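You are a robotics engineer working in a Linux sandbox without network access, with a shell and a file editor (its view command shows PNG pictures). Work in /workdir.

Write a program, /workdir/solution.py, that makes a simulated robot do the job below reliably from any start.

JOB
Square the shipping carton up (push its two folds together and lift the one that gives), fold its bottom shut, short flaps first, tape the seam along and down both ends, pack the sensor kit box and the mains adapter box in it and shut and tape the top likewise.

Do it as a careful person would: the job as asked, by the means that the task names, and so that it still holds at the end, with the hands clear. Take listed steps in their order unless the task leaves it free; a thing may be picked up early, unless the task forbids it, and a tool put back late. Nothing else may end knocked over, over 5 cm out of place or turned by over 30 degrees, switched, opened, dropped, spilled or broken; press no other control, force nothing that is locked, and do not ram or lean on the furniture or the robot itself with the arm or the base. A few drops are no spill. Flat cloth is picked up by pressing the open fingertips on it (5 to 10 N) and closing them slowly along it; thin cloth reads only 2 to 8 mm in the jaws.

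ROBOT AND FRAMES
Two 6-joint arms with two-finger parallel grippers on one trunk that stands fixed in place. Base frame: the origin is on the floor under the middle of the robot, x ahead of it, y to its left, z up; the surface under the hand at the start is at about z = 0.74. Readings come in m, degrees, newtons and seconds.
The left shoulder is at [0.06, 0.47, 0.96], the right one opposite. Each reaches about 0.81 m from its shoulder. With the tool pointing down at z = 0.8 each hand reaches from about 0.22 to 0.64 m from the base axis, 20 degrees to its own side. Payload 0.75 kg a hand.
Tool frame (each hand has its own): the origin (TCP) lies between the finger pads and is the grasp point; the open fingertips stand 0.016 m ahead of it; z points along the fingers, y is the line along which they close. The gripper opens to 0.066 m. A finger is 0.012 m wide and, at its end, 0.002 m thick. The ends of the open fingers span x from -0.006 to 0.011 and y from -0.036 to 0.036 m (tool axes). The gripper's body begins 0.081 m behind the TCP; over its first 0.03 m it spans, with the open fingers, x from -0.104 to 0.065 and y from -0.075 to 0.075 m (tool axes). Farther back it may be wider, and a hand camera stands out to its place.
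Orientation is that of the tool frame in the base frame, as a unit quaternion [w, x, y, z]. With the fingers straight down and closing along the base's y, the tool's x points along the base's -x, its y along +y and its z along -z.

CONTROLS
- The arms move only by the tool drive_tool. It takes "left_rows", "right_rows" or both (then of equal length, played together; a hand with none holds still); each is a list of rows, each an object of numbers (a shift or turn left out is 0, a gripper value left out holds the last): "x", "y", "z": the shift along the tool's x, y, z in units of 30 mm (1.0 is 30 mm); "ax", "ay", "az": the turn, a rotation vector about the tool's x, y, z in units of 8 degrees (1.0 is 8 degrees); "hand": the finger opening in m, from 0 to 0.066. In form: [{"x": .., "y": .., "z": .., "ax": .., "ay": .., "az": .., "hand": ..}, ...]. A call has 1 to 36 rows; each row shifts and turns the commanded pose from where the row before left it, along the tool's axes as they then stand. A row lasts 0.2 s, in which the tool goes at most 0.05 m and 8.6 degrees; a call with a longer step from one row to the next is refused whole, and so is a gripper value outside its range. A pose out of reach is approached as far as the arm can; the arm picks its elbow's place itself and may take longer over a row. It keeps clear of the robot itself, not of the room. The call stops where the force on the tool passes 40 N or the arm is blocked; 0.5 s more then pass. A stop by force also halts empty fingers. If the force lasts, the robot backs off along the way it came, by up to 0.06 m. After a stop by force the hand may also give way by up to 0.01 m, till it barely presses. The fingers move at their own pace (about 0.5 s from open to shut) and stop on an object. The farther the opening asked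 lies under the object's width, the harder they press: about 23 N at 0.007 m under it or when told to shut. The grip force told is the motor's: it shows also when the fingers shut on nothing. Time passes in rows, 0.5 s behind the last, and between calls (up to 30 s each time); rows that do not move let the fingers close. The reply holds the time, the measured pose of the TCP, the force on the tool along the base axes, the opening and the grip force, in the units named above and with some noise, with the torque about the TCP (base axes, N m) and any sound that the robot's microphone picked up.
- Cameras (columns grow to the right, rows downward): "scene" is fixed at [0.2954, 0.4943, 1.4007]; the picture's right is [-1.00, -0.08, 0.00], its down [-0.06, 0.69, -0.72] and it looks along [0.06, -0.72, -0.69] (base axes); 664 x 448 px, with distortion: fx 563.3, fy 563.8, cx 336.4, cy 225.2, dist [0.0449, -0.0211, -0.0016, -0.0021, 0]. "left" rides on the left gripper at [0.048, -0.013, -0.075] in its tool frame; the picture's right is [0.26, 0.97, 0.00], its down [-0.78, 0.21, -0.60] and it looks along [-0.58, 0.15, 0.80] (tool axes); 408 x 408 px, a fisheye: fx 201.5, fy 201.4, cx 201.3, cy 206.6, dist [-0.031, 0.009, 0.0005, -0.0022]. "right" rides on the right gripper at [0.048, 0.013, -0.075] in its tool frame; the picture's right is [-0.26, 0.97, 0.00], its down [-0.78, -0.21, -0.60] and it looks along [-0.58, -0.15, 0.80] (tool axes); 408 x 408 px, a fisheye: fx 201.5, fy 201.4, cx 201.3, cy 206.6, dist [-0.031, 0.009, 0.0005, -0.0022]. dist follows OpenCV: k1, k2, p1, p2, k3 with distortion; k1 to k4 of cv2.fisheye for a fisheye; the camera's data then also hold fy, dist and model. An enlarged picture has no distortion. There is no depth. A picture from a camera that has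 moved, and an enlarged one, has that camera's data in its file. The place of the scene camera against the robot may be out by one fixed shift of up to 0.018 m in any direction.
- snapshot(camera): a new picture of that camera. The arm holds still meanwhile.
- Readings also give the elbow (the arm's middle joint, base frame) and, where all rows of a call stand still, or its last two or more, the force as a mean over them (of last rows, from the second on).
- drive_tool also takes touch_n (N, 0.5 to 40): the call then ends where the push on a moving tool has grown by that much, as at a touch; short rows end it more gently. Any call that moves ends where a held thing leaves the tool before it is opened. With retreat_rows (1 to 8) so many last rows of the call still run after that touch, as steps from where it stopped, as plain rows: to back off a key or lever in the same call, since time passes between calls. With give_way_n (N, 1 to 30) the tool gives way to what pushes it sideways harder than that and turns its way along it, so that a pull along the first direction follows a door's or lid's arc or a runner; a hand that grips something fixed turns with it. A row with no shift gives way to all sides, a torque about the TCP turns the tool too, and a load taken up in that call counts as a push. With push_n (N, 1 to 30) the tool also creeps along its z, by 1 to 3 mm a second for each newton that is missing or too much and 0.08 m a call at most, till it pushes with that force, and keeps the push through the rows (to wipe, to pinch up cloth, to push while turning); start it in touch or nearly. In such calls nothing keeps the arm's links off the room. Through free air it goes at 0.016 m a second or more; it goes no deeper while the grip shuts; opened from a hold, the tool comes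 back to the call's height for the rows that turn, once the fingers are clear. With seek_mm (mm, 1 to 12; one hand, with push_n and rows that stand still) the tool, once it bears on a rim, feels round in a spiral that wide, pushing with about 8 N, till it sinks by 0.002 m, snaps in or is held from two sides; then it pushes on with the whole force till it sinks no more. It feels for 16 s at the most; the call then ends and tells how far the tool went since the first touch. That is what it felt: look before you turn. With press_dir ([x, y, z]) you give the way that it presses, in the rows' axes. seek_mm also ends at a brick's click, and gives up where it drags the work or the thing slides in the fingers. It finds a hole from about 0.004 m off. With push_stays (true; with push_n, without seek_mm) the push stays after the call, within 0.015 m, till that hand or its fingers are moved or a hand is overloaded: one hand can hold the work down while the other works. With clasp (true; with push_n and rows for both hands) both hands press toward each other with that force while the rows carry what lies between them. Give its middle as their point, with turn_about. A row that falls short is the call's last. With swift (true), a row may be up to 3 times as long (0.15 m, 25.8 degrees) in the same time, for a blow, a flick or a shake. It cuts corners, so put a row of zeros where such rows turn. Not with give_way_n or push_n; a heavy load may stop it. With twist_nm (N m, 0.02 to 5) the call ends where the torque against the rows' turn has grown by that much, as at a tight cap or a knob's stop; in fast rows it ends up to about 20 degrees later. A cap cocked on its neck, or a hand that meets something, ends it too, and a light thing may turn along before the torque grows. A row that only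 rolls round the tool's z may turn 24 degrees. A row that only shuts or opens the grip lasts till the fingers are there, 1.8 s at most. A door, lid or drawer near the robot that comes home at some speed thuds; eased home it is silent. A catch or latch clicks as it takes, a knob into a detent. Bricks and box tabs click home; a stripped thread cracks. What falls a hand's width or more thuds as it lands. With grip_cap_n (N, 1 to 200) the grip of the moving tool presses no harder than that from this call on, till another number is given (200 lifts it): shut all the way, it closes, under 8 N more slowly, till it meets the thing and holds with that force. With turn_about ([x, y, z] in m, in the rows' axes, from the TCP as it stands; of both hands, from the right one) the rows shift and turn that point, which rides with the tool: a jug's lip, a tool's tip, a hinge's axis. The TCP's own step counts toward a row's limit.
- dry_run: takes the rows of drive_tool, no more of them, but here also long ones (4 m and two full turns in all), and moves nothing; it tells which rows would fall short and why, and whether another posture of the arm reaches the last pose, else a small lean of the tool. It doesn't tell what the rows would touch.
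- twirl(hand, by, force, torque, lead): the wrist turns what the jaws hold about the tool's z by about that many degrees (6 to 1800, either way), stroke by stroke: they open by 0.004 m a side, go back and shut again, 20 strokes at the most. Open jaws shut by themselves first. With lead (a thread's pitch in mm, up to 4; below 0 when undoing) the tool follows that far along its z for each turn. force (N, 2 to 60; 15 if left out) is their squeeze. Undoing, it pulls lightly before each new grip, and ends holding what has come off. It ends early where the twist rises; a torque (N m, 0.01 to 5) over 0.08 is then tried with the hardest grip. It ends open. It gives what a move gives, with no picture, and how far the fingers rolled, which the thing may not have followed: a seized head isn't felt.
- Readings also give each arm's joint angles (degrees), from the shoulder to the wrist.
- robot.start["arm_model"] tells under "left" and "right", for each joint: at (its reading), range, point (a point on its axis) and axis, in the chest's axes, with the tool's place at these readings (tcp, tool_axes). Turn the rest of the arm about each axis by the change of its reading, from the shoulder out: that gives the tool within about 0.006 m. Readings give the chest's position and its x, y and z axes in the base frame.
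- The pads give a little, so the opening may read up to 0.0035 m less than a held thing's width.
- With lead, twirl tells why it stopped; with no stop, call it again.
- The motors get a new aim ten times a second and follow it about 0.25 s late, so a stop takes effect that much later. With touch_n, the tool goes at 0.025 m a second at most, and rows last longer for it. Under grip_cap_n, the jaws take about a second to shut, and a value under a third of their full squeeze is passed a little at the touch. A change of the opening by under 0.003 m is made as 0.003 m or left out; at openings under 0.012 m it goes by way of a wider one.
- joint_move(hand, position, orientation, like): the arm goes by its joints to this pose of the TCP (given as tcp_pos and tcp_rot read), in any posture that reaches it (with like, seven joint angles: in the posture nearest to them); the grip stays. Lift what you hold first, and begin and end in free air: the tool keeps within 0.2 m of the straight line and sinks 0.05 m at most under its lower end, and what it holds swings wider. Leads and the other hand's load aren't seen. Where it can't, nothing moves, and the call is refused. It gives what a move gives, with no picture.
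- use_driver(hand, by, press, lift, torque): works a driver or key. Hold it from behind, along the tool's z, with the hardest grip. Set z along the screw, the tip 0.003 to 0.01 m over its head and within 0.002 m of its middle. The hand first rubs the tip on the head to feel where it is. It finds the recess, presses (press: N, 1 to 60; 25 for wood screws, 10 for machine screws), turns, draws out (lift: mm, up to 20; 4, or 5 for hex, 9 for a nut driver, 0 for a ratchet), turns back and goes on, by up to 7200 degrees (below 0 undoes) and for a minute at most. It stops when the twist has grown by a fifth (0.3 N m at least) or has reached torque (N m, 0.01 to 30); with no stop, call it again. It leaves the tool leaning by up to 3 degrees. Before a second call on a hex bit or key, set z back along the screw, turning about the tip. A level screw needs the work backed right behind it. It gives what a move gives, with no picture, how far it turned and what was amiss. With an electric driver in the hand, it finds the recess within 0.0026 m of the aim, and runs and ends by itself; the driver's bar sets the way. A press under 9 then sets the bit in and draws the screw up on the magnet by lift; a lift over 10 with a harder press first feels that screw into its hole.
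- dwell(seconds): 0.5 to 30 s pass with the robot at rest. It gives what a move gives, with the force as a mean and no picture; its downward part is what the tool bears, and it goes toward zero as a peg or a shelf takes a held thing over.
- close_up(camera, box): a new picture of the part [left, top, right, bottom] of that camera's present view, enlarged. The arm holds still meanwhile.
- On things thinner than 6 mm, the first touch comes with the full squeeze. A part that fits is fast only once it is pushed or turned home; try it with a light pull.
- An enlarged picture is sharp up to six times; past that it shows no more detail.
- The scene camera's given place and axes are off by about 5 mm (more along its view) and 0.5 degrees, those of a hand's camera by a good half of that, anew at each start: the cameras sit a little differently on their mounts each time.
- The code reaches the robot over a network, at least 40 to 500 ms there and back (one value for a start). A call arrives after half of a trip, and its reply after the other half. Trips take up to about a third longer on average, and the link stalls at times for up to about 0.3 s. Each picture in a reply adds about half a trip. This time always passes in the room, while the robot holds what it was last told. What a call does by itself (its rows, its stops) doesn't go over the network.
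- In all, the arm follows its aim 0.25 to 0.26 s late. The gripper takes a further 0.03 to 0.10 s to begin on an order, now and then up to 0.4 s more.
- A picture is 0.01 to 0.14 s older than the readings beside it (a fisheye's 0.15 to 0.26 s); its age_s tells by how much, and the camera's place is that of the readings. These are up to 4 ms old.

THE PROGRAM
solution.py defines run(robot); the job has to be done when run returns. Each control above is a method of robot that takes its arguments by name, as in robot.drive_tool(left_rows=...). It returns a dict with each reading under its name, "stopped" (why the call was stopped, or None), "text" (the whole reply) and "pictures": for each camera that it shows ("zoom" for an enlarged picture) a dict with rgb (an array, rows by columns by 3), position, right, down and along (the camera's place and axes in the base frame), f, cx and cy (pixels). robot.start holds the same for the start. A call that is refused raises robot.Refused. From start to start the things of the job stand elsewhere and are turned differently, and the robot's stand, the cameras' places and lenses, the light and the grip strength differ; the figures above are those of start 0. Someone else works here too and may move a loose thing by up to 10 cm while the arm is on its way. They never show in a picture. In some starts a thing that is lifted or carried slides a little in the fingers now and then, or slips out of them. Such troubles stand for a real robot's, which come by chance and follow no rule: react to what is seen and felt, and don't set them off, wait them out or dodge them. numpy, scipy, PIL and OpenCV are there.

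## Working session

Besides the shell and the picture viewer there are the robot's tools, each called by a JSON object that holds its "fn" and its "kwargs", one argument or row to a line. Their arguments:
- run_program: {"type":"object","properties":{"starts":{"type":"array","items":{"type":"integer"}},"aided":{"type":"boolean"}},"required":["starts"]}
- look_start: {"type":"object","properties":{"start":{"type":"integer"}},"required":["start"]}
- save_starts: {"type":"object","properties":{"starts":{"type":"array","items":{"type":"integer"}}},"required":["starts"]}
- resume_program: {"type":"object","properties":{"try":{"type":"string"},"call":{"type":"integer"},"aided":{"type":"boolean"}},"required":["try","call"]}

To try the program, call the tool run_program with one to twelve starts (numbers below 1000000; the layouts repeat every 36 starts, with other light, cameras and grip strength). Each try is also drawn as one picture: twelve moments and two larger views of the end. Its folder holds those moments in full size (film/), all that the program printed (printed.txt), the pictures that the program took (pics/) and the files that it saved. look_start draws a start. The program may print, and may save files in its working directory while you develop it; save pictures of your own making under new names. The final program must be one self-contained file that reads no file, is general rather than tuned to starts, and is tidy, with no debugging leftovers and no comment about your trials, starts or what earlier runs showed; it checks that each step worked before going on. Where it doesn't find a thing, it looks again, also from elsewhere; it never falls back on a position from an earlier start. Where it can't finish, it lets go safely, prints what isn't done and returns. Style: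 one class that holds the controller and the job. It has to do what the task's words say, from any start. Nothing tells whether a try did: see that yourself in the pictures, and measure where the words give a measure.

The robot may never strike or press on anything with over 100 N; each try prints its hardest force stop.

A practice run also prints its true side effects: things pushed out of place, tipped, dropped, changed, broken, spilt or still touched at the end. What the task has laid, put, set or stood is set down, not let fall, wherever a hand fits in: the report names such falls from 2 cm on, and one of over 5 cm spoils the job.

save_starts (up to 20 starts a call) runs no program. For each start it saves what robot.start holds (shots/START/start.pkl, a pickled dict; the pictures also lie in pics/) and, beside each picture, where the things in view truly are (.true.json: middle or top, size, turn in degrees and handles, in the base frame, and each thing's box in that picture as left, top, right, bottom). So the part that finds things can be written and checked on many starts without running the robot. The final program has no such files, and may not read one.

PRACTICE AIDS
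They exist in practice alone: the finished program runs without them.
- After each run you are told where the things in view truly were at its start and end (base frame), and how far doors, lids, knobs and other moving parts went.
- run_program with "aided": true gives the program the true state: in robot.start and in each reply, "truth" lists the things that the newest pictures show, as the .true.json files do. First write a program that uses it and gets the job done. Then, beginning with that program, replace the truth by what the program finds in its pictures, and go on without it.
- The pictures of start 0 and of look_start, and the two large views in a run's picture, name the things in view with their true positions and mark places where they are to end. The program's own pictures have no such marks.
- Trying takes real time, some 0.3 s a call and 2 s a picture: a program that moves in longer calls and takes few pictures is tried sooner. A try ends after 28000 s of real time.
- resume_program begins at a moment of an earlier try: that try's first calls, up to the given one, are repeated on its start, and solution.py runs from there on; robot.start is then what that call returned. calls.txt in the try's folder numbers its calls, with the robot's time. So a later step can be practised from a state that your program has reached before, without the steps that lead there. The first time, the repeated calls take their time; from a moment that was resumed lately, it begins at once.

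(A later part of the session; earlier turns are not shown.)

```bash
cd /workdir && cat src/d_sight.py dev/aid.py dev/harness.py
```

```text
class Sight(Arms):
    def __init__(self, robot):
        super().__init__(robot)
        self.mount = {h: np.zeros(3) for h in HANDS}
        one_arm = np.diag([0.6, 0.5, 0.6, 2.7, 1.2, 2.8]) ** 2
        self.doubt = block_diag(one_arm, one_arm)
        self.things = {}
        self.solids["unknown"] = block((0.55, 0, TABLE), (0.7, 1.6, 0.26))

    # ---- looking

    def look(self, hand):
        picture = self.call("snapshot", camera=hand)["pictures"][hand]
        q, (p, R) = self.reading(hand)
        y = self.opening(hand) / 2
        mate = HANDS[hand == "left"]
        fingers = [(0.002, s * (y + out), z, r) for s in (-1, 1)
                   for out, z, r in ((0.001, 0.011, 0.008), (0.004, 0, 0.011), (0.008, -0.013, 0.015),
                                     (0.013, -0.028, 0.02), (0.022, -0.04, 0.026), (0.02, -0.06, 0.026))]
        view = {key: picture[key] for key in ("f", "fy", "cx", "cy", "dist")}
        view.update(hand=hand, reading=(q, (p, R)), colour=cv2.GaussianBlur(picture["rgb"].astype("f4"), (0, 0), 0.7) + 12,
                    camera=((picture["position"] - p) @ R, np.array([picture[k] for k in ("right", "down", "along")]) @ R),
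                    fingers=np.array(fingers), mate=self.spheres(mate, self.joints(mate)))
        return self.placed(view)

    def placed(self, view):
        """A view with its camera and the robot's outline where the calibration now puts them."""
        hand, (q, pose) = view["hand"], view["reading"]
        p, R = self.corrected(hand, q, pose)
        axes, shifts = self.levers(hand, q + self.offset[hand], TIP * Z)
        slopes = np.zeros((6, 2, 6))
        slopes[:, HANDS.index(hand)] = np.hstack([axes, np.radians(shifts)]).T
        centres, radii = view["mate"]
        return dict(view, position=p + R @ (view["camera"][0] + self.mount[hand]), axes=view["camera"][1] @ R.T,
                    tips=p + TIP * R[:, 2], slopes=slopes.reshape(6, 12),
                    robot=(np.vstack([p + view["fingers"][:, :3] @ R.T, centres]), np.r_[view["fingers"][:, 3], radii + 0.008]))

    def watch(self, hand, point, attitudes, distance):
        """Look at a point from the first of the (yaw, pitch, roll) attitudes that can be had."""
        tools = [aim(*attitude) for attitude in attitudes]
        options = [(hand, [tips_at(point - R[:, 2] * distance, R)], 0.9 ** k) for k, R in enumerate(tools)]
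        self.approach(self.choose(options, width=0.066), grip=0.066, exactly=False)
        return self.look(hand)

    def overview(self, hand, pitches=(92, 66)):
        """Look over a hand's half of the table."""
        y = 0.14 if hand == "left" else -0.3
        spots = [(vec(0.34 + (92 - pitch) * 0.0015, y, 1.05), pitch) for pitch in pitches]
        return [self.watch(hand, spot, [(0, pitch), (0, pitch - 8), (0, pitch + 8)], 0) for spot, pitch in spots]

    def fit(self, views, shape, guess, scatter, reaches=(20, 8, 4)):
        """Fit a shape's values and corrections of the joint offsets, whose common covariance is `scatter`."""
        n = len(guess)
        slopes = block_diag(np.eye(n), np.vstack([view["slopes"] for view in views]))
        noise = np.r_[np.zeros(n), np.tile([0.25] * 3 + [0.001] * 3, len(views))]
        prior, spread = np.r_[guess, np.zeros(6 * len(views))], slopes @ scatter @ slopes.T + np.diag(noise ** 2)
        values, left, quality = align(views, shape, prior, spread, reaches)
        gain = np.linalg.solve(spread, slopes @ scatter).T
        return np.r_[guess, np.zeros(12)] + gain @ (values - prior), scatter - gain @ (spread - left) @ gain.T, quality

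    def locate(self, views, shape, guess, spread):
        """A shape's values near a guess, and the share of its outline that shows there."""
        values, _, quality = self.fit(views, shape, guess, block_diag(np.diag(spread) ** 2, self.doubt))
        return values[:-12], quality

    def shape_of(self, name, floor=TABLE):
        if name == GUN:
            return lambda v: gun_shape(vec(v[0], v[1], GUN_HEIGHT), turn(2, v[2]))
        if name == PACK:
            return pack_shape
        return box_shape(name, floor, carton_shape(self.stance)(self.carton_state()[1])[0] if self.stance == "upright" else ())

    def search(self, name, views, floor=TABLE):
        """Where on the table or the deck a thing shows in some views; None if it doesn't."""
        best, merit = None, 0
        for guess, score in candidates(views, name, floor + {PACK: 0.01, GUN: 0.05}.get(name, 0.035)):
            for end in (0, 180) if name == PACK else (0,):
                values, quality = self.locate(views, self.shape_of(name, floor), guess + (0, 0, end), (0.012, 0.012, 5))
                if 'LOUD' in globals(): print('   search', name, values, round(score, 2), round(quality, 2))
                on_deck = gap_to(self.solids["deck"], vec(*values[:2], DECK - 0.01)) < 0
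                if on_deck == (floor == DECK) and score > 0.12 and quality > 0.3 and score * quality ** 2 > merit:
                    best, merit = values, score * quality ** 2
        return best

    def note_place(self, name, values, floor=TABLE):
        """Keep a thing's place (x, y, yaw) and keep clear of it."""
        x, y, yaw = values
        height = {GUN: GUN_HEIGHT - TABLE, PACK: 0.007}.get(name, 0.02)
        centre, R = vec(x, y, floor + height), turn(2, yaw)
        self.things[name] = centre, wrap(yaw)
        if name == GUN:
            self.solids[GUN] = block(centre + R @ (0.157, 0.018, 0), (0.172, 0.127, 0.058), R)
            self.solids["handle"] = block(centre, (0.14, 0.03, 0.04), R)
        else:
            self.solids[name] = block(centre, (0.36, 0.25, 0.014) if name == PACK else BOXES[name], R)

    def find(self, name, views=()):
        """Find a thing in the views at hand, or else in new ones from elsewhere."""
        for pitches in (None, (92, 66), (80, 55)):
            if pitches:
                views = self.overview("left", pitches) + self.overview("right", pitches)
            for floor in (TABLE, DECK) if name in BOXES else (TABLE,):
                if views and (values := self.search(name, views, floor)) is not None:
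                    return self.note_place(name, values, floor)
        raise Trouble(f"can't find the {name}")

    def recheck(self, name, views):
        """Look for a thing where it was, or else all over the table; tell by how much its place has changed."""
        before, yaw = self.things[name]
        floor = DECK if before[2] > DECK else TABLE
        values, quality = self.locate(views, self.shape_of(name, floor), (*before[:2], yaw), (0.008, 0.008, 4))
        if 'DRAW' in globals(): print('   recheck', name, values, round(quality, 2))
        if quality > (0.38 if name == PACK else 0.55):
            self.note_place(name, values, floor)
        else:
            self.find(name, views)
        centre, now = self.things[name]
        return np.linalg.norm(centre - before) + 0.001 * abs(wrap(now - yaw))

    # ---- getting ready

    def calibrate(self, views):
        """Find the joints' offsets from how the flat carton shows in one view after another."""
        scatter = None
        for view in views:
            view, quality = self.placed(view), 0
            if scatter is not None:
                values, narrowed, quality = self.fit([view], pack_shape, place, scatter, (30, 14, 7, 4))
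            if quality < 0.38 and (guess := self.search(PACK, [view])) is not None:
                fresh = block_diag(np.diag([0.04, 0.04, 8]) ** 2, self.doubt)
                values, narrowed, quality = self.fit([view], pack_shape, guess, fresh)
            if 'LOUD' in globals(): print('   calib', view['hand'], round(quality, 2), values if quality else '')
            if quality >= 0.38:
                place, scatter, self.doubt = values[:3], narrowed, narrowed[3:, 3:]
                self.note_place(PACK, place)
                for hand, change in zip(HANDS, values[3:].reshape(2, 6)):
                    self.offset[hand] = self.offset[hand] + change
                    self.target[hand] = self.target[hand] + change

    def map_table(self, views):
        """Find the table's near edge and what else stands on the table."""
        match, seen = np.max([chart(view, "table", TABLE) for view in views], 0)
        free, seen = match > 0.15, seen > 0
        share = free.sum(1) / np.maximum(seen.sum(1), 20)
        self.edge = GRID[np.argmax(share > 0.5), 0, 0]
        other = seen & ~free & (GRID[..., 0] > self.edge + 0.02)
        for name in (KIT, ADAPTER, GUN, "handle"):
            other &= gap_to(self.solids[name], GRID + Z * (TABLE + 0.02)) > (0.012 if name in BOXES else 0.03)
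        tall = cv2.morphologyEx(other.astype(np.uint8), cv2.MORPH_OPEN, np.ones((9, 9), np.uint8)) > 0
        fronts = np.where(tall, GRID[..., 0], 1.0).min(0)
        first = 0
        for j in range(1, len(fronts) + 1):
            if j == len(fronts) or np.ptp(fronts[first:j + 1]) > 0.02:
                x, (y0, y1) = fronts[first:j].min(), GRID[0, [first, j - 1], 1]
                if x < self.edge + 0.5:
                    self.solids[f"clutter {j}"] = block((x + 0.2, (y0 + y1) / 2, TABLE), (0.4, y1 - y0 + CELL, 0.26))
                first = j
        self.solids["back"] = block((self.edge + 0.65, 0, TABLE), (0.3, 1.6, 0.62))
        del self.solids["unknown"]

    def survey(self):
        views = {}
        for hand in HANDS if self.tips("right")[1] < -0.15 else HANDS[::-1]:
            self.mount[hand] = np.zeros(3)
            views[hand] = self.overview(hand)
            view = dict(views[hand][-1], robot=(np.zeros((0, 3)), np.zeros(0)))
            p, R = self.pose(hand)
            error = align([view], finger_shape(p, R), np.zeros(6), np.diag([0.25] * 3 + [0.003] * 3) ** 2, (14, 6, 3))[0]
            self.mount[hand] = error[3:] @ R - 0.002 * Z
        views = [self.placed(view) for view in views["right"] + views["left"]]
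        self.find(PACK, views)
        for hand, attitudes in (("right", [(80, 70, 0), (60, 52, 90)]), ("left", [(-45, 68, 0), (-90, 55, 0), (-90, 52, 90)])):
            for yaw, pitch, roll in attitudes:
                others = [(yaw * share, pitch - lower, roll) for lower in (0, 10) for share in (1, 0.7)]
                views.append(self.watch(hand, self.things[PACK][0], others, 0.24))
            self.stand_by(hand)
        self.calibrate(views)
        views = [self.placed(view) for view in views]
        for name in (GUN, KIT, ADAPTER):
            self.find(name, views[:4])
        self.map_table(views)

    def stand_by(self, *hands):
        for hand in hands:
            self.approach(self.choose([(hand, [tips_at(vec(0.3, 0.36 * SIDE[hand], 1.06), aim(0, 80))], 1)]), exactly=False)
class Aid:
    verbose=()
    use_truth=True
    def note(s,tag):
        if tag.startswith('pick '): print('  ',s.err(tag[5:])); return
        if tag=='trouble': print('   at call',s._n,s.state['time_s'],[l.split(', in ')[1].split()[0] for l in traceback.format_exc().split('\n') if ', in ' in l][1:]); return
        if tag=='pack': print('  ',s.err(PACK),s.things[PACK][0][:2],round(s.things[PACK][1])); return
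        if not any(tag.startswith(v) for v in s.verbose): return
        if tag.startswith('gun'): s.call('snapshot',camera='scene'); g=s.T('red tape gun'); print(tag,g['centre'],g['handles'],g['yaw'],g['tilt'],s.state['right_force']); return
        if tag.startswith('roll'): return s.true_roller(tag)
        s.fl(tag); print('      ',*[f"{h[0]} dp={((s.pose(h)[0]-s.goal(h)[0])*1000).round()} F={np.round(s.state[h+'_force'])} w={s.opening(h)}" for h in HANDS])
        if tag.startswith('lower'): b=s._truth[tag[6:]]; print('    box',((vec(*b['centre'])-s.carton[0])@s.carton[1]*1000).round(),b['tilt'])
    def true_carton(s,stance=None,T=None,near=None):
        T=T or s._truth; stance=stance or s.stance; near=s.place[2] if near is None else near
        g=lambda k,f='centre':np.array(T['shipping carton '+k][f])
        t=g('left wall')-g('right wall'); c=(g('left wall')+g('right wall'))/2; yaw=bearing(t)
        swap=abs(wrap(yaw-near))>90; yaw=near+wrap(yaw-near,180)
        part='top' if stance=='upright' else 'bottom'
        a={k:float(T.get(f'shipping carton {k} {part} flap',{}).get('now',np.nan)) for k in('left','right','front','back')}
        front=(g('back wall')-c)@heading(yaw+90)<0 if stance!='lying' else True
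        b=g('back wall')-c; sh=np.degrees(np.arcsin(np.clip(b@heading(yaw)/WIDE,-1,1)))*(-1 if front else 1)
        return vec(c[0],c[1],yaw,sh,a['right' if swap else 'left'],a['left' if swap else 'right'],a['front' if front else 'back'],a['back' if front else 'front'])
    def seen(s,values,quality,guess):
        q=np.round(quality if len(quality)<4 else [len(quality),max(quality)],2)
        try: t=s.true_carton()
        except KeyError: print(f'[{s._n}] {s.stance[:3]}',values.round(3)[:2],values[2:].round().astype(int),q); return
        k=vec(1000,1000,1,1,1,1,1,1); I=lambda v:' '.join(f'{x:.0f}' for x in v)
        print(f'[{s._n}] {s.stance[:3]} true {I(t*k)} | guess {I(((guess-t)*k)[:3])} | fit {I((values-t)*k)}',q)
        s._views[-1]['carton']=(s.stance,guess,t)
    def true_roller(s,tag=''):
        s.call('snapshot',camera='scene'); g=s.T('red tape gun'); H=vec(*g['handles'][0]); p,R=s.pose('right'); G=R@s.gun_in_hand[1]
        a=G@unit((0.0933,0.0172,0)); b=unit(vec(*g['centre'])-H); G2=rotation(np.cross(a,b))@G
        r=H+G2@ROLLER; nom=p+R@s.working_point['right']; c,y=s.tbox(); C=turn(2,s.place[2]+wrap(y-s.place[2],180))
        print(f'[{s._n}]',tag,'true',((r-c)@C*1000).round(),'read',((nom-s.carton[0])@s.carton[1]*1000).round(),'F',np.round(vec(*s.state['right_force'])@C),'carton',((c-s.carton[0])@C*1000).round(),round(wrap(y-s.place[2],180)))
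# dev-only helpers, exec'd after the src files
import pickle,glob,os,sys,time
np.set_printoptions(precision=4,suppress=True,linewidth=220)
OUT=[]
def DRAW(views,counts,D,M):
  k=0; OUT.clear()
  for view,n in zip(views,counts):
    im=cv2.resize(np.clip(view['colour'][:,:,::-1]-12,0,255).astype('u1'),None,fx=2,fy=2,interpolation=cv2.INTER_CUBIC)
    if n:
      for (a,b,_),nn,dd,mm in zip(*view['drawn'],D[k:k+n],M[k:k+n]):
        a,b=(a*0.75+b*0.25+nn*dd+0.25)*2,(b*0.75+a*0.25+nn*dd+0.25)*2
        cv2.line(im,tuple((a*16).astype(int)),tuple((b*16).astype(int)),(0,255,0) if mm>0.3 else (255,0,255),1,cv2.LINE_AA,4)
    OUT.append(im); k+=n
TN={GUN:'red tape gun'}
def packtruth(T):
    b=T['shipping carton back wall']['centre']; l=T['shipping carton left wall']['centre']
    y=bearing(vec(*b)-l); c=vec(*b)-heading(y)*0.075
    return vec(c[0],c[1],y)
class DevMixin:
    _n=0
    def dev_init(s,src=None):
        s._truth={}; s._marks={}; s._views=[]; s._note(s.robot.start); s._t0=time.time()
        if src:
            M=pickle.load(open(glob.glob(f'/workdir/runs/{src}*/marks.pkl')[0],'rb')); t=min(M,key=lambda k:abs(k-s.robot.start['time_s']))
            print('restored',M[t]['_name'],t,s.robot.start['time_s']); s.__dict__.update(pickle.loads(M[t]['d'])); s._marks={k:v for k,v in M.items() if k<=t}
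            pickle.dump(s._marks,open('marks.pkl','wb'))
    def _note(s,r):
        for t in r.get('truth',[]) or []: s._truth[t['name']]=dict(t,_n=s._n)
    def call(s,name,**k):
        s._n+=1
        r=super().call(name,**k); s._note(r)
        ex=[l for l in r['text'].split('\n') if l and not l.startswith(('time_s','left_','right_','chest','left joints allow','right joints allow','stops so far')) and name not in ('close_up','snapshot','dry_run','joint_move')]
        if ex and not (all(l.startswith('heard: rip') and 'snap' not in l for l in ex)): print(f'  !![{s._n}]',' / '.join(ex)[:200])
        return r
    def look(s,hand):
        v=super().look(hand); v['n']=s._n
        s._views.append(dict(v,colour=np.clip(v['colour']-12+0.5,0,255).astype('u1'),truth=dict(s._truth),stance=getattr(s,'stance',None)))
        return v
    def save(s): pickle.dump(s._views,open('views.pkl','wb'))
    def mark(s,name):
        d={k:v for k,v in s.__dict__.items() if k not in('robot','state','_marks','_views','_t0')}; d['_w']={h:s.opening(h) for h in HANDS}
        s._marks[s.state['time_s']]={'_name':name,'d':pickle.dumps(d)}
        pickle.dump(s._marks,open('marks.pkl','wb')); s.save(); print(f'== MARK {name} call {s._n} t={s.state["time_s"]} real={time.time()-s._t0:.0f}')
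    def show(s,tag='',hs=HANDS):
        for h in ([hs] if isinstance(hs,str) else hs):
            p,R=s.pose(h); pc,Rc=s.goal(h)
            print(f"[{s._n}] {tag} {h[0]} tip={s.tips(h).round(3)} dp={((p-pc)*1000).round()} F={np.round(s.state[h+'_force'])} w={s.opening(h)} q={s.joints(h).round()}")
    def T(s,k): return s._truth['shipping carton '+k] if 'shipping carton '+k in s._truth else s._truth[k]
    def tbox(s):
        W={k:s._truth.get(f'shipping carton {k} wall') for k in('left','right','back')}
        if not (W['left'] and W['right']): return np.zeros(3),0
        a,b=vec(*W['left']['centre']),vec(*W['right']['centre'])
        return (a+b)/2,bearing(a-b)
    def fl(s,tag='',snap=True):
        if 'truth' not in s.state and not s._truth: return
        if snap: s.call('snapshot',camera='scene')
        g=lambda k:s._truth.get('shipping carton '+k,{}).get('now',-99)
        c,y=s.tbox()
        part='top' if getattr(s,'stance','')=='upright' else 'bottom'
        print(f"[{s._n}] {tag} wall {g('left wall'):.0f}",*[f"{k[0]}{g(f'{k} {part} flap'):.0f}" for k in('left','right','front','back')],f"c={c.round(3)} yaw={y:.0f} tilt={s._truth.get('shipping carton',{}).get('tilt')}",end='')
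    def true_place(s,name):
        if name==PACK: return packtruth(s._truth)
        t=s._truth[TN.get(name,name)]; return vec(*(t['handles'][0] if name==GUN else t['centre'])[:2],t['yaw'])
    def err(s,name):
        try:
            c,y=s.things[name]; t=s.true_place(name); return f"{name[:6]} err {((c[:2]-t[:2])*1000).round()} {wrap(y-t[2],180 if name in BOXES else 360):.1f}"
        except KeyError: return name+' ?'
    def zoom(s,P,half=70,cam='scene'):
        sys.path.insert(0,'/workdir/dev'); import lib
        if cam!='scene' or not hasattr(s,'_scene'):
            c=s.call('snapshot',camera=cam)['pictures'][cam]
            if cam=='scene': s._scene=c
        else: c=s._scene
        H,W=c['rgb'].shape[:2]; u=lib.project(c,np.array(P))[0]; hx=half*W/H
        u=np.clip(u,[hx,half],[W-1-hx,H-1-half])
        return s.call('close_up',camera=cam,box=[int(b) for b in (u[0]-hx,u[1]-half,u[0]+hx,u[1]+half)])['pictures']['zoom']
```

```bash
cd /workdir && sed -n 1,250p src/e_job.py
```

```text
class Job(Sight):
    def __init__(self, robot):
        super().__init__(robot)
        self.stance, self.flaps, self.shear = "flat", dict.fromkeys(FLAPS, 0.0), 0.0
        self.last_seen = []
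        self.pitches = cycle((58, 54, 61))
        self.gun_home = None

    def station(self):
        return float(np.clip(0.39, self.edge + 0.11, self.edge + 0.21))

    def middle(self):
        return vec(self.station(), 0, 90)

    # ---- the two boxes

    def grips_on(self, name):
        centre, yaw = self.things[name]
        tools = [(aim(yaw + back, pitch, roll), 1 + pitch / 45) for back in (0, 180) for pitch in (90, 76, 62, 48)
                 for roll in (0, 180)]
        return [(h, [(centre + Z * up - R[:, 2] * off, R) for up, off in ((0.012, 0.08), (0.012, 0), (0.07, 0))], merit)
                for h in HANDS for R, merit in tools]

    def pick(self, name, grips):
        """Lift a box by the best of the grips that `grips(name)` offers; gives the hand."""
        for _ in range(4):
            choice = self.choose(grips(name), [name], 0.066)
            hand, way = choice[:2]
            before, yaw = self.things[name]
            self.approach(choice, grip=0.066)
            if self.recheck(name, [self.look(hand)]) < 0.02:
                break
        else:
            raise Trouble(f"the {name} doesn't stay put")
        self.note("pick " + name)
        centre, now = self.things[name]
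        swing = turn(2, wrap(now - yaw, 180))
        way = [(centre + swing @ (p - before), swing @ R) for p, R in way]
        self.go(0.015, **{hand: blend(way[0], way[1], 0.6)})
        self.settle(hand)
        self.go(0.01, **{hand: way[1]})
        self.grip(**{hand: 0.03})
        if not 0.037 < self.opening(hand) < 0.059:
            self.release(hand)
            raise Trouble(f"the grip on the {name} missed")
        p, R = self.pose(hand)
        self.hold(hand, name, R.T @ (centre - p) * (1, 0, 1), way[1][1].T @ turn(2, now), BOX_BALLS)
        del self.solids[name]
        self.go(0.012, **{hand: way[2]})
        return hand

    def hold(self, hand, name, offset, axes, balls):
        """Note what a hand holds, and where its middle and its axes lie in the tool's frame."""
        self.held[hand] = dict(name=name, offset=offset, axes=axes, width=self.opening(hand),
                               balls=np.c_[offset + balls[:, :3] @ axes.T, balls[:, 3]])

    def draw_nearer(self, name):
        """Draw a box that can't be gripped where it lies into the open, with a fingertip on its lid."""
        centre, yaw = self.things[name]
        pull = 0.08 * unit(vec(self.station(), 0.05, centre[2]) - centre)
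        options = []
        for h in HANDS:
            point = centre + Z * 0.02 + heading(yaw) * 0.015 * np.sign(heading(yaw) @ pull)
            for swing, pitch, roll in product((0, -25, 25), (47, 55, 70), (90, -90)):
                R = aim(bearing(point - self.shoulder[h]) + swing, pitch, roll)
                moves = (Z * 0.04, 0 * Z, pull, pull + Z * 0.05)
                options.append((h, [tips_at(point + move, R) for move in moves], 1))
        (hand, way), = self.approach(self.choose(options, [name], 0), grip=0).items()
        self.go(0.008, push={hand: -5 * Z}, **{hand: way[1]})
        self.go(0.008, **{hand: way[2]})
        self.go(0.012, push={hand: np.zeros(3)}, **{hand: way[3]})
        self.note_place(name, (*(centre + pull)[:2], yaw))
        self.shift(0.02, {hand: 0.066}, **{hand: -0.06 * way[3][1][:, 2]})
        self.find(name, [self.look(hand)])

    def put_on_deck(self, hand):
        name, offset, axes = (self.held[hand][key] for key in ("name", "offset", "axes"))
        spot = vec(0.10, 0.08, DECK + 0.02) if name == ADAPTER else vec(0.09, -0.02, DECK + 0.02)
        options = [(hand, [(spot + Z * up - R @ offset, R) for up in (0.06, 0.003, 0.07)], 1)
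                   for yaw in range(0, 360, 30) for R in [turn(2, yaw) @ axes.T]]
        way = self.approach(self.choose(options, ["load"]))[hand]
        self.go(0.008, **{hand: way[1]})
        self.release(hand)
        self.note_place(name, (*spot[:2], bearing(way[0][1] @ axes[:, 0])), DECK)
        self.go(0.015, **{hand: way[2]})
        self.stand_by(hand)

    def park(self, name):
        """Set a box aside on the robot's deck, which clears the table and brings it within the left hand's reach."""
        if self.things[name][0][2] > DECK and self.choose(self.deck_grips(name), [name], 0.066)[0]:
            return
        for _ in range(3):
            if self.choose(self.grips_on(name), [name], 0.066)[3] > 3:
                break
            self.draw_nearer(name)
        self.put_on_deck(self.pick(name, self.grips_on))

    # ---- opening the carton

    def see_pack(self):
        centre = self.things[PACK][0]
        attitudes = [(yaw, pitch) for pitch in (70, 58) for yaw in (55, 30, 80)]
        return self.recheck(PACK, [self.watch("right", centre, attitudes, 0.24)])

    def line_up_pack(self):
        """Slide the flat carton to the middle of the table, its folds to the left and right, under two fingertips."""
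        goals = [vec(self.station(), y, TABLE + 0.007) for y in (-0.06, -0.03, 0, 0.03, 0.06)]
        goal = max(goals, key=lambda goal: min(10, *(choice[3] for choice in self.opening_choices(goal + Y * -0.015, -90, 54))))
        for _ in range(7):
            self.see_pack()
            self.note("pack")
            centre, yaw = self.things[PACK]
            move, swing = goal - centre, np.clip(wrap(-90 - yaw), -40, 40)
            if np.linalg.norm(move) < 0.025 and abs(swing) < 5:
                return
            choices = []
            for h in HANDS:
                options = []
                for turned, pitch, roll in product((0, 25, -25, 50), (75, 62, 50), (90, -90)):
                    out = heading(SIDE[h] * (90 + turned) - swing / 2)
                    arm = out * min((0.14, 0.085) / (abs(out @ turn(2, yaw))[:2] + 1e-6)) + Z * 0.001
                    points = [centre + arm + Z * 0.045, centre + arm]
                    points += [goal + turn(2, swing * share) @ arm for share in (0, 0.5, 1)]
                    R = aim(bearing(goal + arm - self.shoulder[h]), pitch, roll)
                    if points[1][0] > self.edge + 0.02:
                        options.append((h, [tips_at(p, R) for p in points + [points[-1] + Z * 0.05]], 1 - abs(turned) / 100))
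                choices.append(self.choose(options, [PACK, "table"], 0))
            ways = self.approach(*choices, grip=0)
            self.go(0.008, push={h: -5 * Z for h in HANDS}, **{h: ways[h][1] for h in HANDS})
            self.go(0.01, **{h: ways[h][2:-1] for h in HANDS})
            self.go(0.012, push={h: np.zeros(3) for h in HANDS}, **{h: ways[h][-1] for h in HANDS})
            self.note_place(PACK, (*goal[:2], yaw + swing))
            self.stand_by("left")
        raise Trouble("the flat carton doesn't slide into place")

    def opening_choices(self, centre, yaw, pitch):
        """Ways for the left hand to stop its fold, and for the right one to lift the other about the crease under it."""
        u, base = heading(yaw), vec(*centre[:2], TABLE)
        stops = [(-0.197, 0.06), (-0.197, 0.001), (-0.172, 0.001), (-0.22, 0.008), (-0.27, 0.04)]
        lifts = [(0.194, 0.06, pitch), (0.194, 0.011 * heading(pitch)[0], pitch), (0.194, 0.011 * heading(pitch)[0], pitch)]
        lifts += [(*((0.04, 0.002) + 0.154 * heading(angle)[:2]), np.interp(angle, (12, 55, 110), (pitch, 78, 88))) for angle, _ in OPENING]
        lifts.append((0.035, 0.195, 86))
        left = [("left", [tips_at(base + u * s + Z * up, aim(yaw, 40, roll)) for s, up in stops], 1) for roll in (90, -90)]
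        right = [("right", [tips_at(base + u * s + Z * up, aim(yaw + 180, p)) for s, up, p in lifts], 1)]
        return self.choose(left, [PACK, "table"], 0), self.choose(right, [PACK, "table"], 0.03)

    def lift_fold(self, pitch):
        """Push the folds together and lift the right one, which gives, until the walls stand past the square.

        With its heel on the table, a finger at this pitch meets the fold on its crease, where the least force does."""
        centre, yaw = self.things[PACK]
        u, free = heading(yaw), {h: np.zeros(3) for h in HANDS}
        left, right = self.opening_choices(centre, yaw, pitch)
        ways = {**self.approach(right, grip=0.03), **self.approach(left, grip=0)}
        self.go(0.008, push={h: -4 * Z for h in HANDS}, **{h: (way[1][0] - Z * 0.002, way[1][1]) for h, way in ways.items()})
        rise = {h: self.pose(h)[0][2] - way[1][0][2] + 0.0012 for h, way in ways.items()}
        stop, lift = ([(p + Z * rise[h], R) for p, R in ways[h]] for h in HANDS)
        self.go(push=free, left=stop[1], right=lift[1])
        self.settle(*HANDS, within=0.001)
        self.note(f"pop rise {rise}")
        self.go(0.003, left=stop[2])
        self.go(push={"left": 4 * u, "right": -4 * u}, left=[stop[2]] * 6, right=lift[2])
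        spans = []
        for k, (angle, force) in enumerate(OPENING):
            along, up, _ = force * heading(angle)
            poses = {"left": stop[2]} if k < 8 else {}
            self.go(0.008, push={"left": max(along, 1) * u - Z, "right": -along * u - up * Z}, right=lift[k + 3], **poses)
            spans.append(np.linalg.norm(self.tips("left") - self.tips("right")))
            self.note(f"pop {angle} {spans[-1]:.3f}")
            if spans[0] < 0.345 or (k == 4 and spans[4] > spans[1] - 0.01):
                self.go(0.01, push={"left": 3 * u - Z, "right": -3 * u}, left=stop[2], right=lift[3])
                self.go(0.01, push=free, left=stop[1::-1], right=[blend(lift[1], lift[0], 0.2), lift[0]])
                raise Trouble("the flat carton doesn't open")
            if k == 5:
                del self.solids[PACK]
                self.place_carton("lying", *(centre - u * 0.03)[:2], yaw + 180, 20)
            if k == 7:
                self.go(0.015, push={"left": free["left"]}, left=stop[-2:])
        self.go(0.02, push=free, right=lift[-1])

    def square_up(self):
        if self.stance == "flat":
            self.line_up_pack()
            self.mark('lined')
            self.lift_fold(next(self.pitches))
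        try:
            self.see_carton(spread=0.012, shear=12)
            require(self.shear < 50, "the carton has fallen flat again")
        except Trouble:
            self.stance, self.last_seen = "flat", []
            del self.solids["carton"]
            self.find(PACK)
            raise

    # ---- the opened carton

    def spot(self, along=0.0, across=0.0, up=0.0):
        """A point of the carton: along its seam to the left, across it to the near side, and up from its middle."""
        return self.carton[0] + self.carton[1] @ vec(along, across, up)

    def place_carton(self, stance, x, y, yaw, shear=0.0, **flaps):
        self.stance, self.place, self.shear = stance, vec(x, y, yaw), shear
        self.flaps.update(flaps)
        self.carton = centre, C = carton_frame(stance, x, y, yaw, shear if stance == "lying" else 0)
        if stance == "lying":
            self.solids["carton"] = block(centre, (2 * (LONG + abs(C[:, 1] @ C[:, 0]) * WIDE), 0.25, 2 * (centre[2] - TABLE)), turn(2, yaw))
            return
        top = centre[2] + HIGH_HINGE
        self.solids["carton"] = block((x, y, (top + TABLE) / 2), (2 * (LONG + SKIN), 2 * (WIDE + SKIN), top - TABLE), C)
        for name, angle in self.flaps.items():
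            hinge, axes = flap_frame(name, angle)
            size = (2 * abs(axes[:, 0] @ (LONG, WIDE, 0)), FLAP, 2 * SKIN)
            self.solids[name] = block(centre + C @ (hinge + axes[:, 1] * FLAP / 2), size, C @ axes)

    def carton_state(self, **flaps):
        return self.stance, np.r_[self.place, self.shear, list({**self.flaps, **flaps}.values())]

    def carton_views(self):
        point, turned = vec(*self.carton[0][:2], max(self.carton[0][2], 0.83)), wrap(self.place[2] - 90)
        return [self.watch(h, point, [(share * turned - SIDE[h] * yaw, pitch) for pitch in (50, 60, 42) for yaw in (55, 40, 70)], 0.27)
                for h, share in zip(HANDS, (0.5, 1))]

    def see_carton(self, *others, spread=0.008, shear=3):
        """Fit the carton to new views and give these. It is as it should now be, as last seen, or in another given state."""
        states = [self.carton_state(), *self.last_seen, *others]
        for elsewhere in (False, True):
            views = self.overview("left", (75,)) + self.overview("right", (75,)) if elsewhere else self.carton_views()
            fits = []
            for move in NEARBY:
                wide = 0.018 if any(move) else spread
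                for stance, guess in states:
                    values, quality = self.locate(views, carton_shape(stance), guess + np.r_[move, np.zeros(5)],
                                                  np.r_[wide, wide, 400 * wide, shear, [8] * 4])
                    fits.append((quality, stance, values))
                quality, stance, values = max(fits, key=lambda fit: fit[0])
                if quality > 0.53:
                    break
            if quality > 0.42:
                self.place_carton(stance, *values[:4], **dict(zip(FLAPS, values[4:])))
                self.last_seen = [self.carton_state()]
                self.seen(values, [fit[0] for fit in fits], states[0][1])
                return views
        raise Trouble("can't find the carton")

    def clasp_ways(self, end, rolls, tool_roll, contact, pitches, gaps=(0.035, 0.035)):
        """Both hands' poses for clasping the short walls and rolling the carton over about its seam to a new place."""
        first, last = self.place[2], end[2]
        start = vec(*self.place[:2], MIDDLE_HEIGHT[self.stance])
        finish = vec(*end[:2], MIDDLE_HEIGHT["inverted" if self.stance == "lying" else "upright"] + 0.003)
        a, b = (centre + turn(2, yaw) @ turn(0, roll) @ contact for centre, yaw, roll in zip((start, finish), (first, last), rolls))
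```

```bash
cd /workdir && sed -n 251,470p src/e_job.py
```

```text
        middle = vec(*(a + b)[:2] / 2, 0.915)
        stages = [(a + Z * 0.03, first, 0, gaps), (a, first, 0, gaps), (a, first, 0, (0, 0)), (a + Z * 0.04, first, 0, (0, 0))]
        stages += [(middle, (first + last) / 2, share, (0, 0)) for share in np.linspace(0, 1, 7)]
        stages += [(b + Z * 0.03, last, 1, (0, 0)), (b, last, 1, (0, 0)), (b, last, 1, (0.035, 0.035)), (b + Z * 0.05, last, 1, (0.05, 0.05))]
        ways = {h: [] for h in HANDS}
        for point, yaw, share, offs in stages:
            C = turn(2, yaw) @ turn(0, rolls[0] + (rolls[1] - rolls[0]) * share)
            pitch = pitches[0] + (pitches[1] - pitches[0]) * (1 - np.cos(np.pi * share)) / 2
            for h, off in zip(HANDS, offs):
                tool = C @ aim(90 + 90 * SIDE[h], pitch, tool_roll)
                ways[h].append(tips_at(point + C[:, 0] * SIDE[h] * (LONG + SKIN + off), tool))
        return ways

    def clasp(self, choices, width, force):
        """Go through both hands' ways, pressing the fingertips on the short walls from the third pose on."""
        ways = self.approach(*choices, grip=width)
        count = len(ways["left"])
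        for k in range(1, count):
            along = unit(ways["left"][k][0] - ways["right"][k][0]) * force * (2 <= k < count - 2)
            self.go(0.008 if k in (2, count - 3) else 0.016, push={h: -SIDE[h] * along for h in HANDS},
                    **{h: ways[h][k] for h in HANDS})
            if k in (2, 3, count - 4, count - 3): self.note(f"clasp {k}")

    def on_carton(self, hand, ways, width, merits=None):
        options = [(hand, way, merit) for way, merit in zip(ways, merits or [1] * len(ways))]
        return self.choose(options, ["carton", *FLAPS], width)

    def from_above(self, hand, ways, width, merits):
        return self.on_carton(hand, [[(way[0][0] + Z * 0.05, way[0][1])] + way for way in ways], width, merits)

    def descend(self, *choices, grip):
        """Bring hands down along ways that were chosen from above, and give the rest of these ways by hand."""
        ways = {h: way[1:] for h, way in self.approach(*choices, grip=grip, exactly=False).items()}
        self.go(0.015, **{h: way[0] for h, way in ways.items()})
        self.settle(*ways)
        return ways

    def stand_up(self):
        """Clasp the lying carton square and stand it on its top flaps."""
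        if self.stance == "lying":
            lean = WIDE * np.sin(np.radians(self.shear))
            self.place[:2] += heading(self.place[2])[:2] * lean
            ways = self.clasp_ways(self.middle(), (-90, 0), 0, vec(0, -0.014, 0), (0, 0), (0.02, 0.025 + 2 * lean))
            self.clasp([self.on_carton(h, [ways[h]], 0.05) for h in HANDS], 0.05, 8)
            self.place_carton("inverted", *self.middle())
            self.see_carton(spread=0.012, shear=8)
        require(self.stance == "inverted", "the carton doesn't stand")

    def turn_over(self):
        if self.stance == "inverted":
            self.carry(self.middle())
            options = [self.clasp_ways(self.middle(), (0, roll), tool_roll, vec(0, 0, -0.018), (8, -8))
                       for roll in (180, -180) for tool_roll in (180, 0)]
            choices = max(([self.on_carton(h, [ways[h]], 0.05) for h in HANDS] for ways in options),
                          key=lambda pair: min(choice[3] for choice in pair))
            self.clasp(choices, 0.05, 6)
            self.place_carton("upright", *self.middle(), **dict.fromkeys(FLAPS, 0.0))
            self.see_carton(spread=0.012)
        require(self.stance == "upright", "the carton is still upside down")

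    def carry_choices(self, start, end, lift):
        stages = [(0, 0.03, 0.04), (0, 0, 0.03), (0, 0, 0)] + [(share, lift, 0) for share in np.linspace(0, 1, 4)]
        stages += [(1, 0.001, 0), (1, 0.001, 0.03), (1, 0.04, 0.05)]
        frames = [(*carton_frame(self.stance, *(start + (end - start) * share)), up, off) for share, up, off in stages]
        return [self.on_carton(h, [[tips_at(p + C @ (SIDE[h] * (LONG + SKIN + off), 0, 0.015 + up), C @ aim(90 + 90 * SIDE[h], pitch, roll))
                                    for p, C, up, off in frames] for pitch in (15, 25, 35, 45) for roll in (90, -90)], 0)
                for h in HANDS]

    def carry(self, end, within=0.012):
        """Move the carton between two fingertips to a place (x, y, yaw); once it is packed, it slides."""
        for _ in range(3):
            if np.linalg.norm((self.place - end) * (1, 1, 0.003)) < within:
                return
            self.clasp(self.carry_choices(self.place, vec(*end), 0.015 * (self.stance == "inverted")), 0, 4.5)
            self.place_carton(self.stance, *end)
            self.see_carton()

    # ---- flaps

    def on_flap(self, name, angle, radius, off=0.0):
        """A point off the outer face of an upper flap that is folded in by `angle`, and the way to push it in."""
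        hinge, axes = flap_frame(name, angle)
        return self.spot(*(hinge + axes @ (0, radius, SKIN + off))), -self.carton[1] @ axes[:, 2]

    def crease_choice(self, hand):
        """A way to fold a short flap right down with one finger and pinch it against its wall, so that it stays."""
        t, w = self.carton[1].T[:2]
        out = t * SIDE[hand]
        stages = [(self.flaps[hand], 0.035, 22)] + [(a, 0.002, lean) for a, lean in zip(SHORT_FOLD, (22, 20, 16, 12, 8, 8))]
        ways = []
        for pitch in (72, 64):
            way = []
            for angle, off, lean in stages:
                R = rotation(np.cross(Z, out) * np.radians(lean)) @ aim(bearing(-w), pitch)
                finger = R[:, 1] * np.sign(R[:, 1] @ out) * 0.034
                way.append(tips_at(self.on_flap(hand, angle, 0.045, off)[0] - w * 0.035 + finger, R))
            pinch = tips_at(self.spot(SIDE[hand] * (LONG - 0.002), -0.035, LOW_HINGE - 0.024), R)
            ways.append(way + [pinch, (pinch[0] + Z * 0.07 + out * 0.015, R), (pinch[0] + Z * 0.13 + out * 0.06, R)])
        return self.from_above(hand, ways, 0.066, [1, 0.8])

    def flap_choice(self, hand, name, stages):
        """A way for closed fingertips, coming from their own side, through (angle, distance off) stages at a flap."""
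        t, w = self.carton[1].T[:2]
        if name in HANDS:
            points = [self.on_flap(name, angle, 0.042, off)[0] - 0.035 * w for angle, off in stages]
            attitudes = product((0, 12, -12), (42, 34), (90, -90))
        else:
            points = [self.on_flap(name, angle, 0.052, off)[0] for angle, off in stages]
            attitudes = product(np.sign(stages[0][1]) * vec(12, 0, -15), (62, 55) if hand == "left" else (55, 46), (0,))
        ways = [[tips_at(p, aim(bearing(-SIDE[hand] * t) + swing, pitch, roll)) for p in points]
                for swing, pitch, roll in attitudes]
        return self.from_above(hand, ways, 0, [0.95 ** k for k in range(len(ways))])

    def fold(self, ways, names, angles, force):
        """Go on through the hands' ways, each hand pushing its flap through its row of angles against its spring."""
        for k in range(len(next(iter(angles.values())))):
            push = {h: force * min(k / 2, 1) * self.on_flap(names[h], min(angles[h][k], 90), 0)[1] for h in names}
            self.go(0.01, push=push, **{h: ways[h][k + 1] for h in names})
            self.note(f"fold-{list(names.values())[0]} {k}")

    def fold_short_flaps(self):
        """Fold the short flaps in. The left one is creased; the right hand stays on its own and holds the carton down."""
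        angles = {"left": SHORT_FOLD, "right": (0, 25, 50, 75, 95, 116)}
        stages = [(self.flaps["right"], 0.035)] + [(a, 0.001) for a in angles["right"]]
        ways = self.descend(self.crease_choice("left"), grip=0.066)
        ways.update(self.descend(self.flap_choice("right", "right", stages), grip=0))
        self.fold(ways, {h: h for h in HANDS}, angles, 4)
        self.go(0.01, push={"left": np.zeros(3), "right": -7 * Z}, left=ways["left"][-3], right=ways["right"][-1])
        self.note("short down")
        self.grip(left=0.004)
        self.note("pinched")
        self.grip(left=0.066)
        self.go(0.02, left=ways["left"][-2:])
        self.place_carton(self.stance, *self.place, left=98, right=98)

    def fold_long_flap(self, hand):
        """Fold the hand's long flap down and stay on it; gives the way off it."""
        name = "near" if hand == "left" else "far"
        angles = np.linspace(np.clip(self.flaps[name], -12, 40), 90, 6)
        stages = [(angles[0], 0.06)] + [(a, 0.005) for a in angles] + [(65, 0.005), (40, 0.015), (25, 0.05)]
        ways = self.descend(self.flap_choice(hand, name, stages), grip=0)
        self.fold(ways, {hand: name}, {hand: angles}, 2.7)
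        self.go(push={hand: -8 * Z}, **{hand: [self.goal(hand)] * 2})
        self.place_carton(self.stance, *self.place, **{name: 90})
        self.note("long down")
        return ways[hand][-3:]

    def shut(self):
        """Fold all four flaps. The long ones spring back halfway, where they still keep the short ones in."""
        if self.flaps["near"] < 28:
            self.carry(self.middle(), 0.025)
            jammed = self.carton_state(left=95, right=55, near=0)
            self.fold_short_flaps()
            off = self.fold_long_flap("left")
            self.shift(0.012, right=0.04 * Z - 0.06 * self.carton[1][:, 0])
            self.go(0.012, push={"left": np.zeros(3)}, left=off)
            self.place_carton(self.stance, *self.place, near=50)
            self.see_carton(jammed)
            self.mark('near')
        require(self.flaps["near"] > 28, "the near flap doesn't stay in")
        require(min(self.flaps[h] for h in HANDS) > 68, "a short flap stands out")
        if self.flaps["far"] < 28:
            self.carry(self.middle(), 0.05)
            off = {h: self.fold_long_flap(h) for h in HANDS}
            self.go(0.012, push={h: np.zeros(3) for h in HANDS}, **off)
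            self.place_carton(self.stance, *self.place, near=50, far=50)
            self.see_carton()
        require(self.flaps["far"] > 28, "the far flap doesn't stay in")

    def splay_long_flaps(self):
        """Bend the long flaps outwards, so that a hand fits into the carton."""
        names, angles = {"left": "near", "right": "far"}, (0, -25, -50, -72)
        stages = [(0, -0.03)] + [(a, -0.007) for a in angles] + [(-25, -0.03)]
        t = self.carton[1][:, 0]
        ways = self.descend(*(self.flap_choice(h, names[h], stages) for h in HANDS), grip=0)
        self.fold(ways, names, {h: angles for h in HANDS}, -2.5)
        self.go(0.012, push={h: np.zeros(3) for h in HANDS}, **{h: ways[h][-1] for h in HANDS})
        self.shift(0.02, **{h: Z * 0.06 + SIDE[h] * 0.02 * t for h in HANDS})
        self.place_carton(self.stance, *self.place, near=-32, far=-32)
        self.see_carton()

    # ---- packing

    def deck_grips(self, name):
        centre, yaw = self.things[name]
        return [("left", [(centre + Z * up, aim(yaw + back, 83)) for up in (0.09, 0.021, 0.08)], 1) for back in (0, 180)]

    def is_packed(self, name):
        centre, C = self.carton
        return np.all(abs((self.things[name][0] - centre) @ C)[:2] < (LONG, WIDE))

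    def pack(self, name):
        """Take a box from the deck and set it down in the carton, across the seam."""
        if not self.is_packed(name):
            self.park(name)
            self.carry(self.middle(), 0.025)
            if max(self.flaps["near"], self.flaps["far"]) > -18:
                self.splay_long_flaps()
            require(max(self.flaps["near"], self.flaps["far"]) < -18, "the long flaps don't stay open")
            self.pick(name, self.deck_grips)
            w, way = self.carton[1][:, 1], []
            for along, height, lean in SET_DOWN[name]:
                R = rotation(w * np.radians(lean)) @ aim(bearing(-w), 83)
                way.append((vec(*self.spot(along)[:2], TABLE + height) - R @ self.held["left"]["offset"], R))
            self.approach(self.choose([("left", way, 1)], ["load", "carton", *FLAPS], 0.066))
            for pose in way[1:]:
                self.go(0.008, left=pose)
                self.note("lower " + name)
                require(self.pose("left")[0][2] - pose[0][2] < 0.014, f"the {name} doesn't go down into the carton")
            self.release("left")
            self.note_place(name, (*self.spot(along)[:2], bearing(w)))
            self.go(0.01, left=way[-2::-1])
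            self.recheck(name, [self.look("left")])
            self.see_carton()
            require(self.is_packed(name), f"the {name} isn't in the carton")
        del self.solids[name]
```

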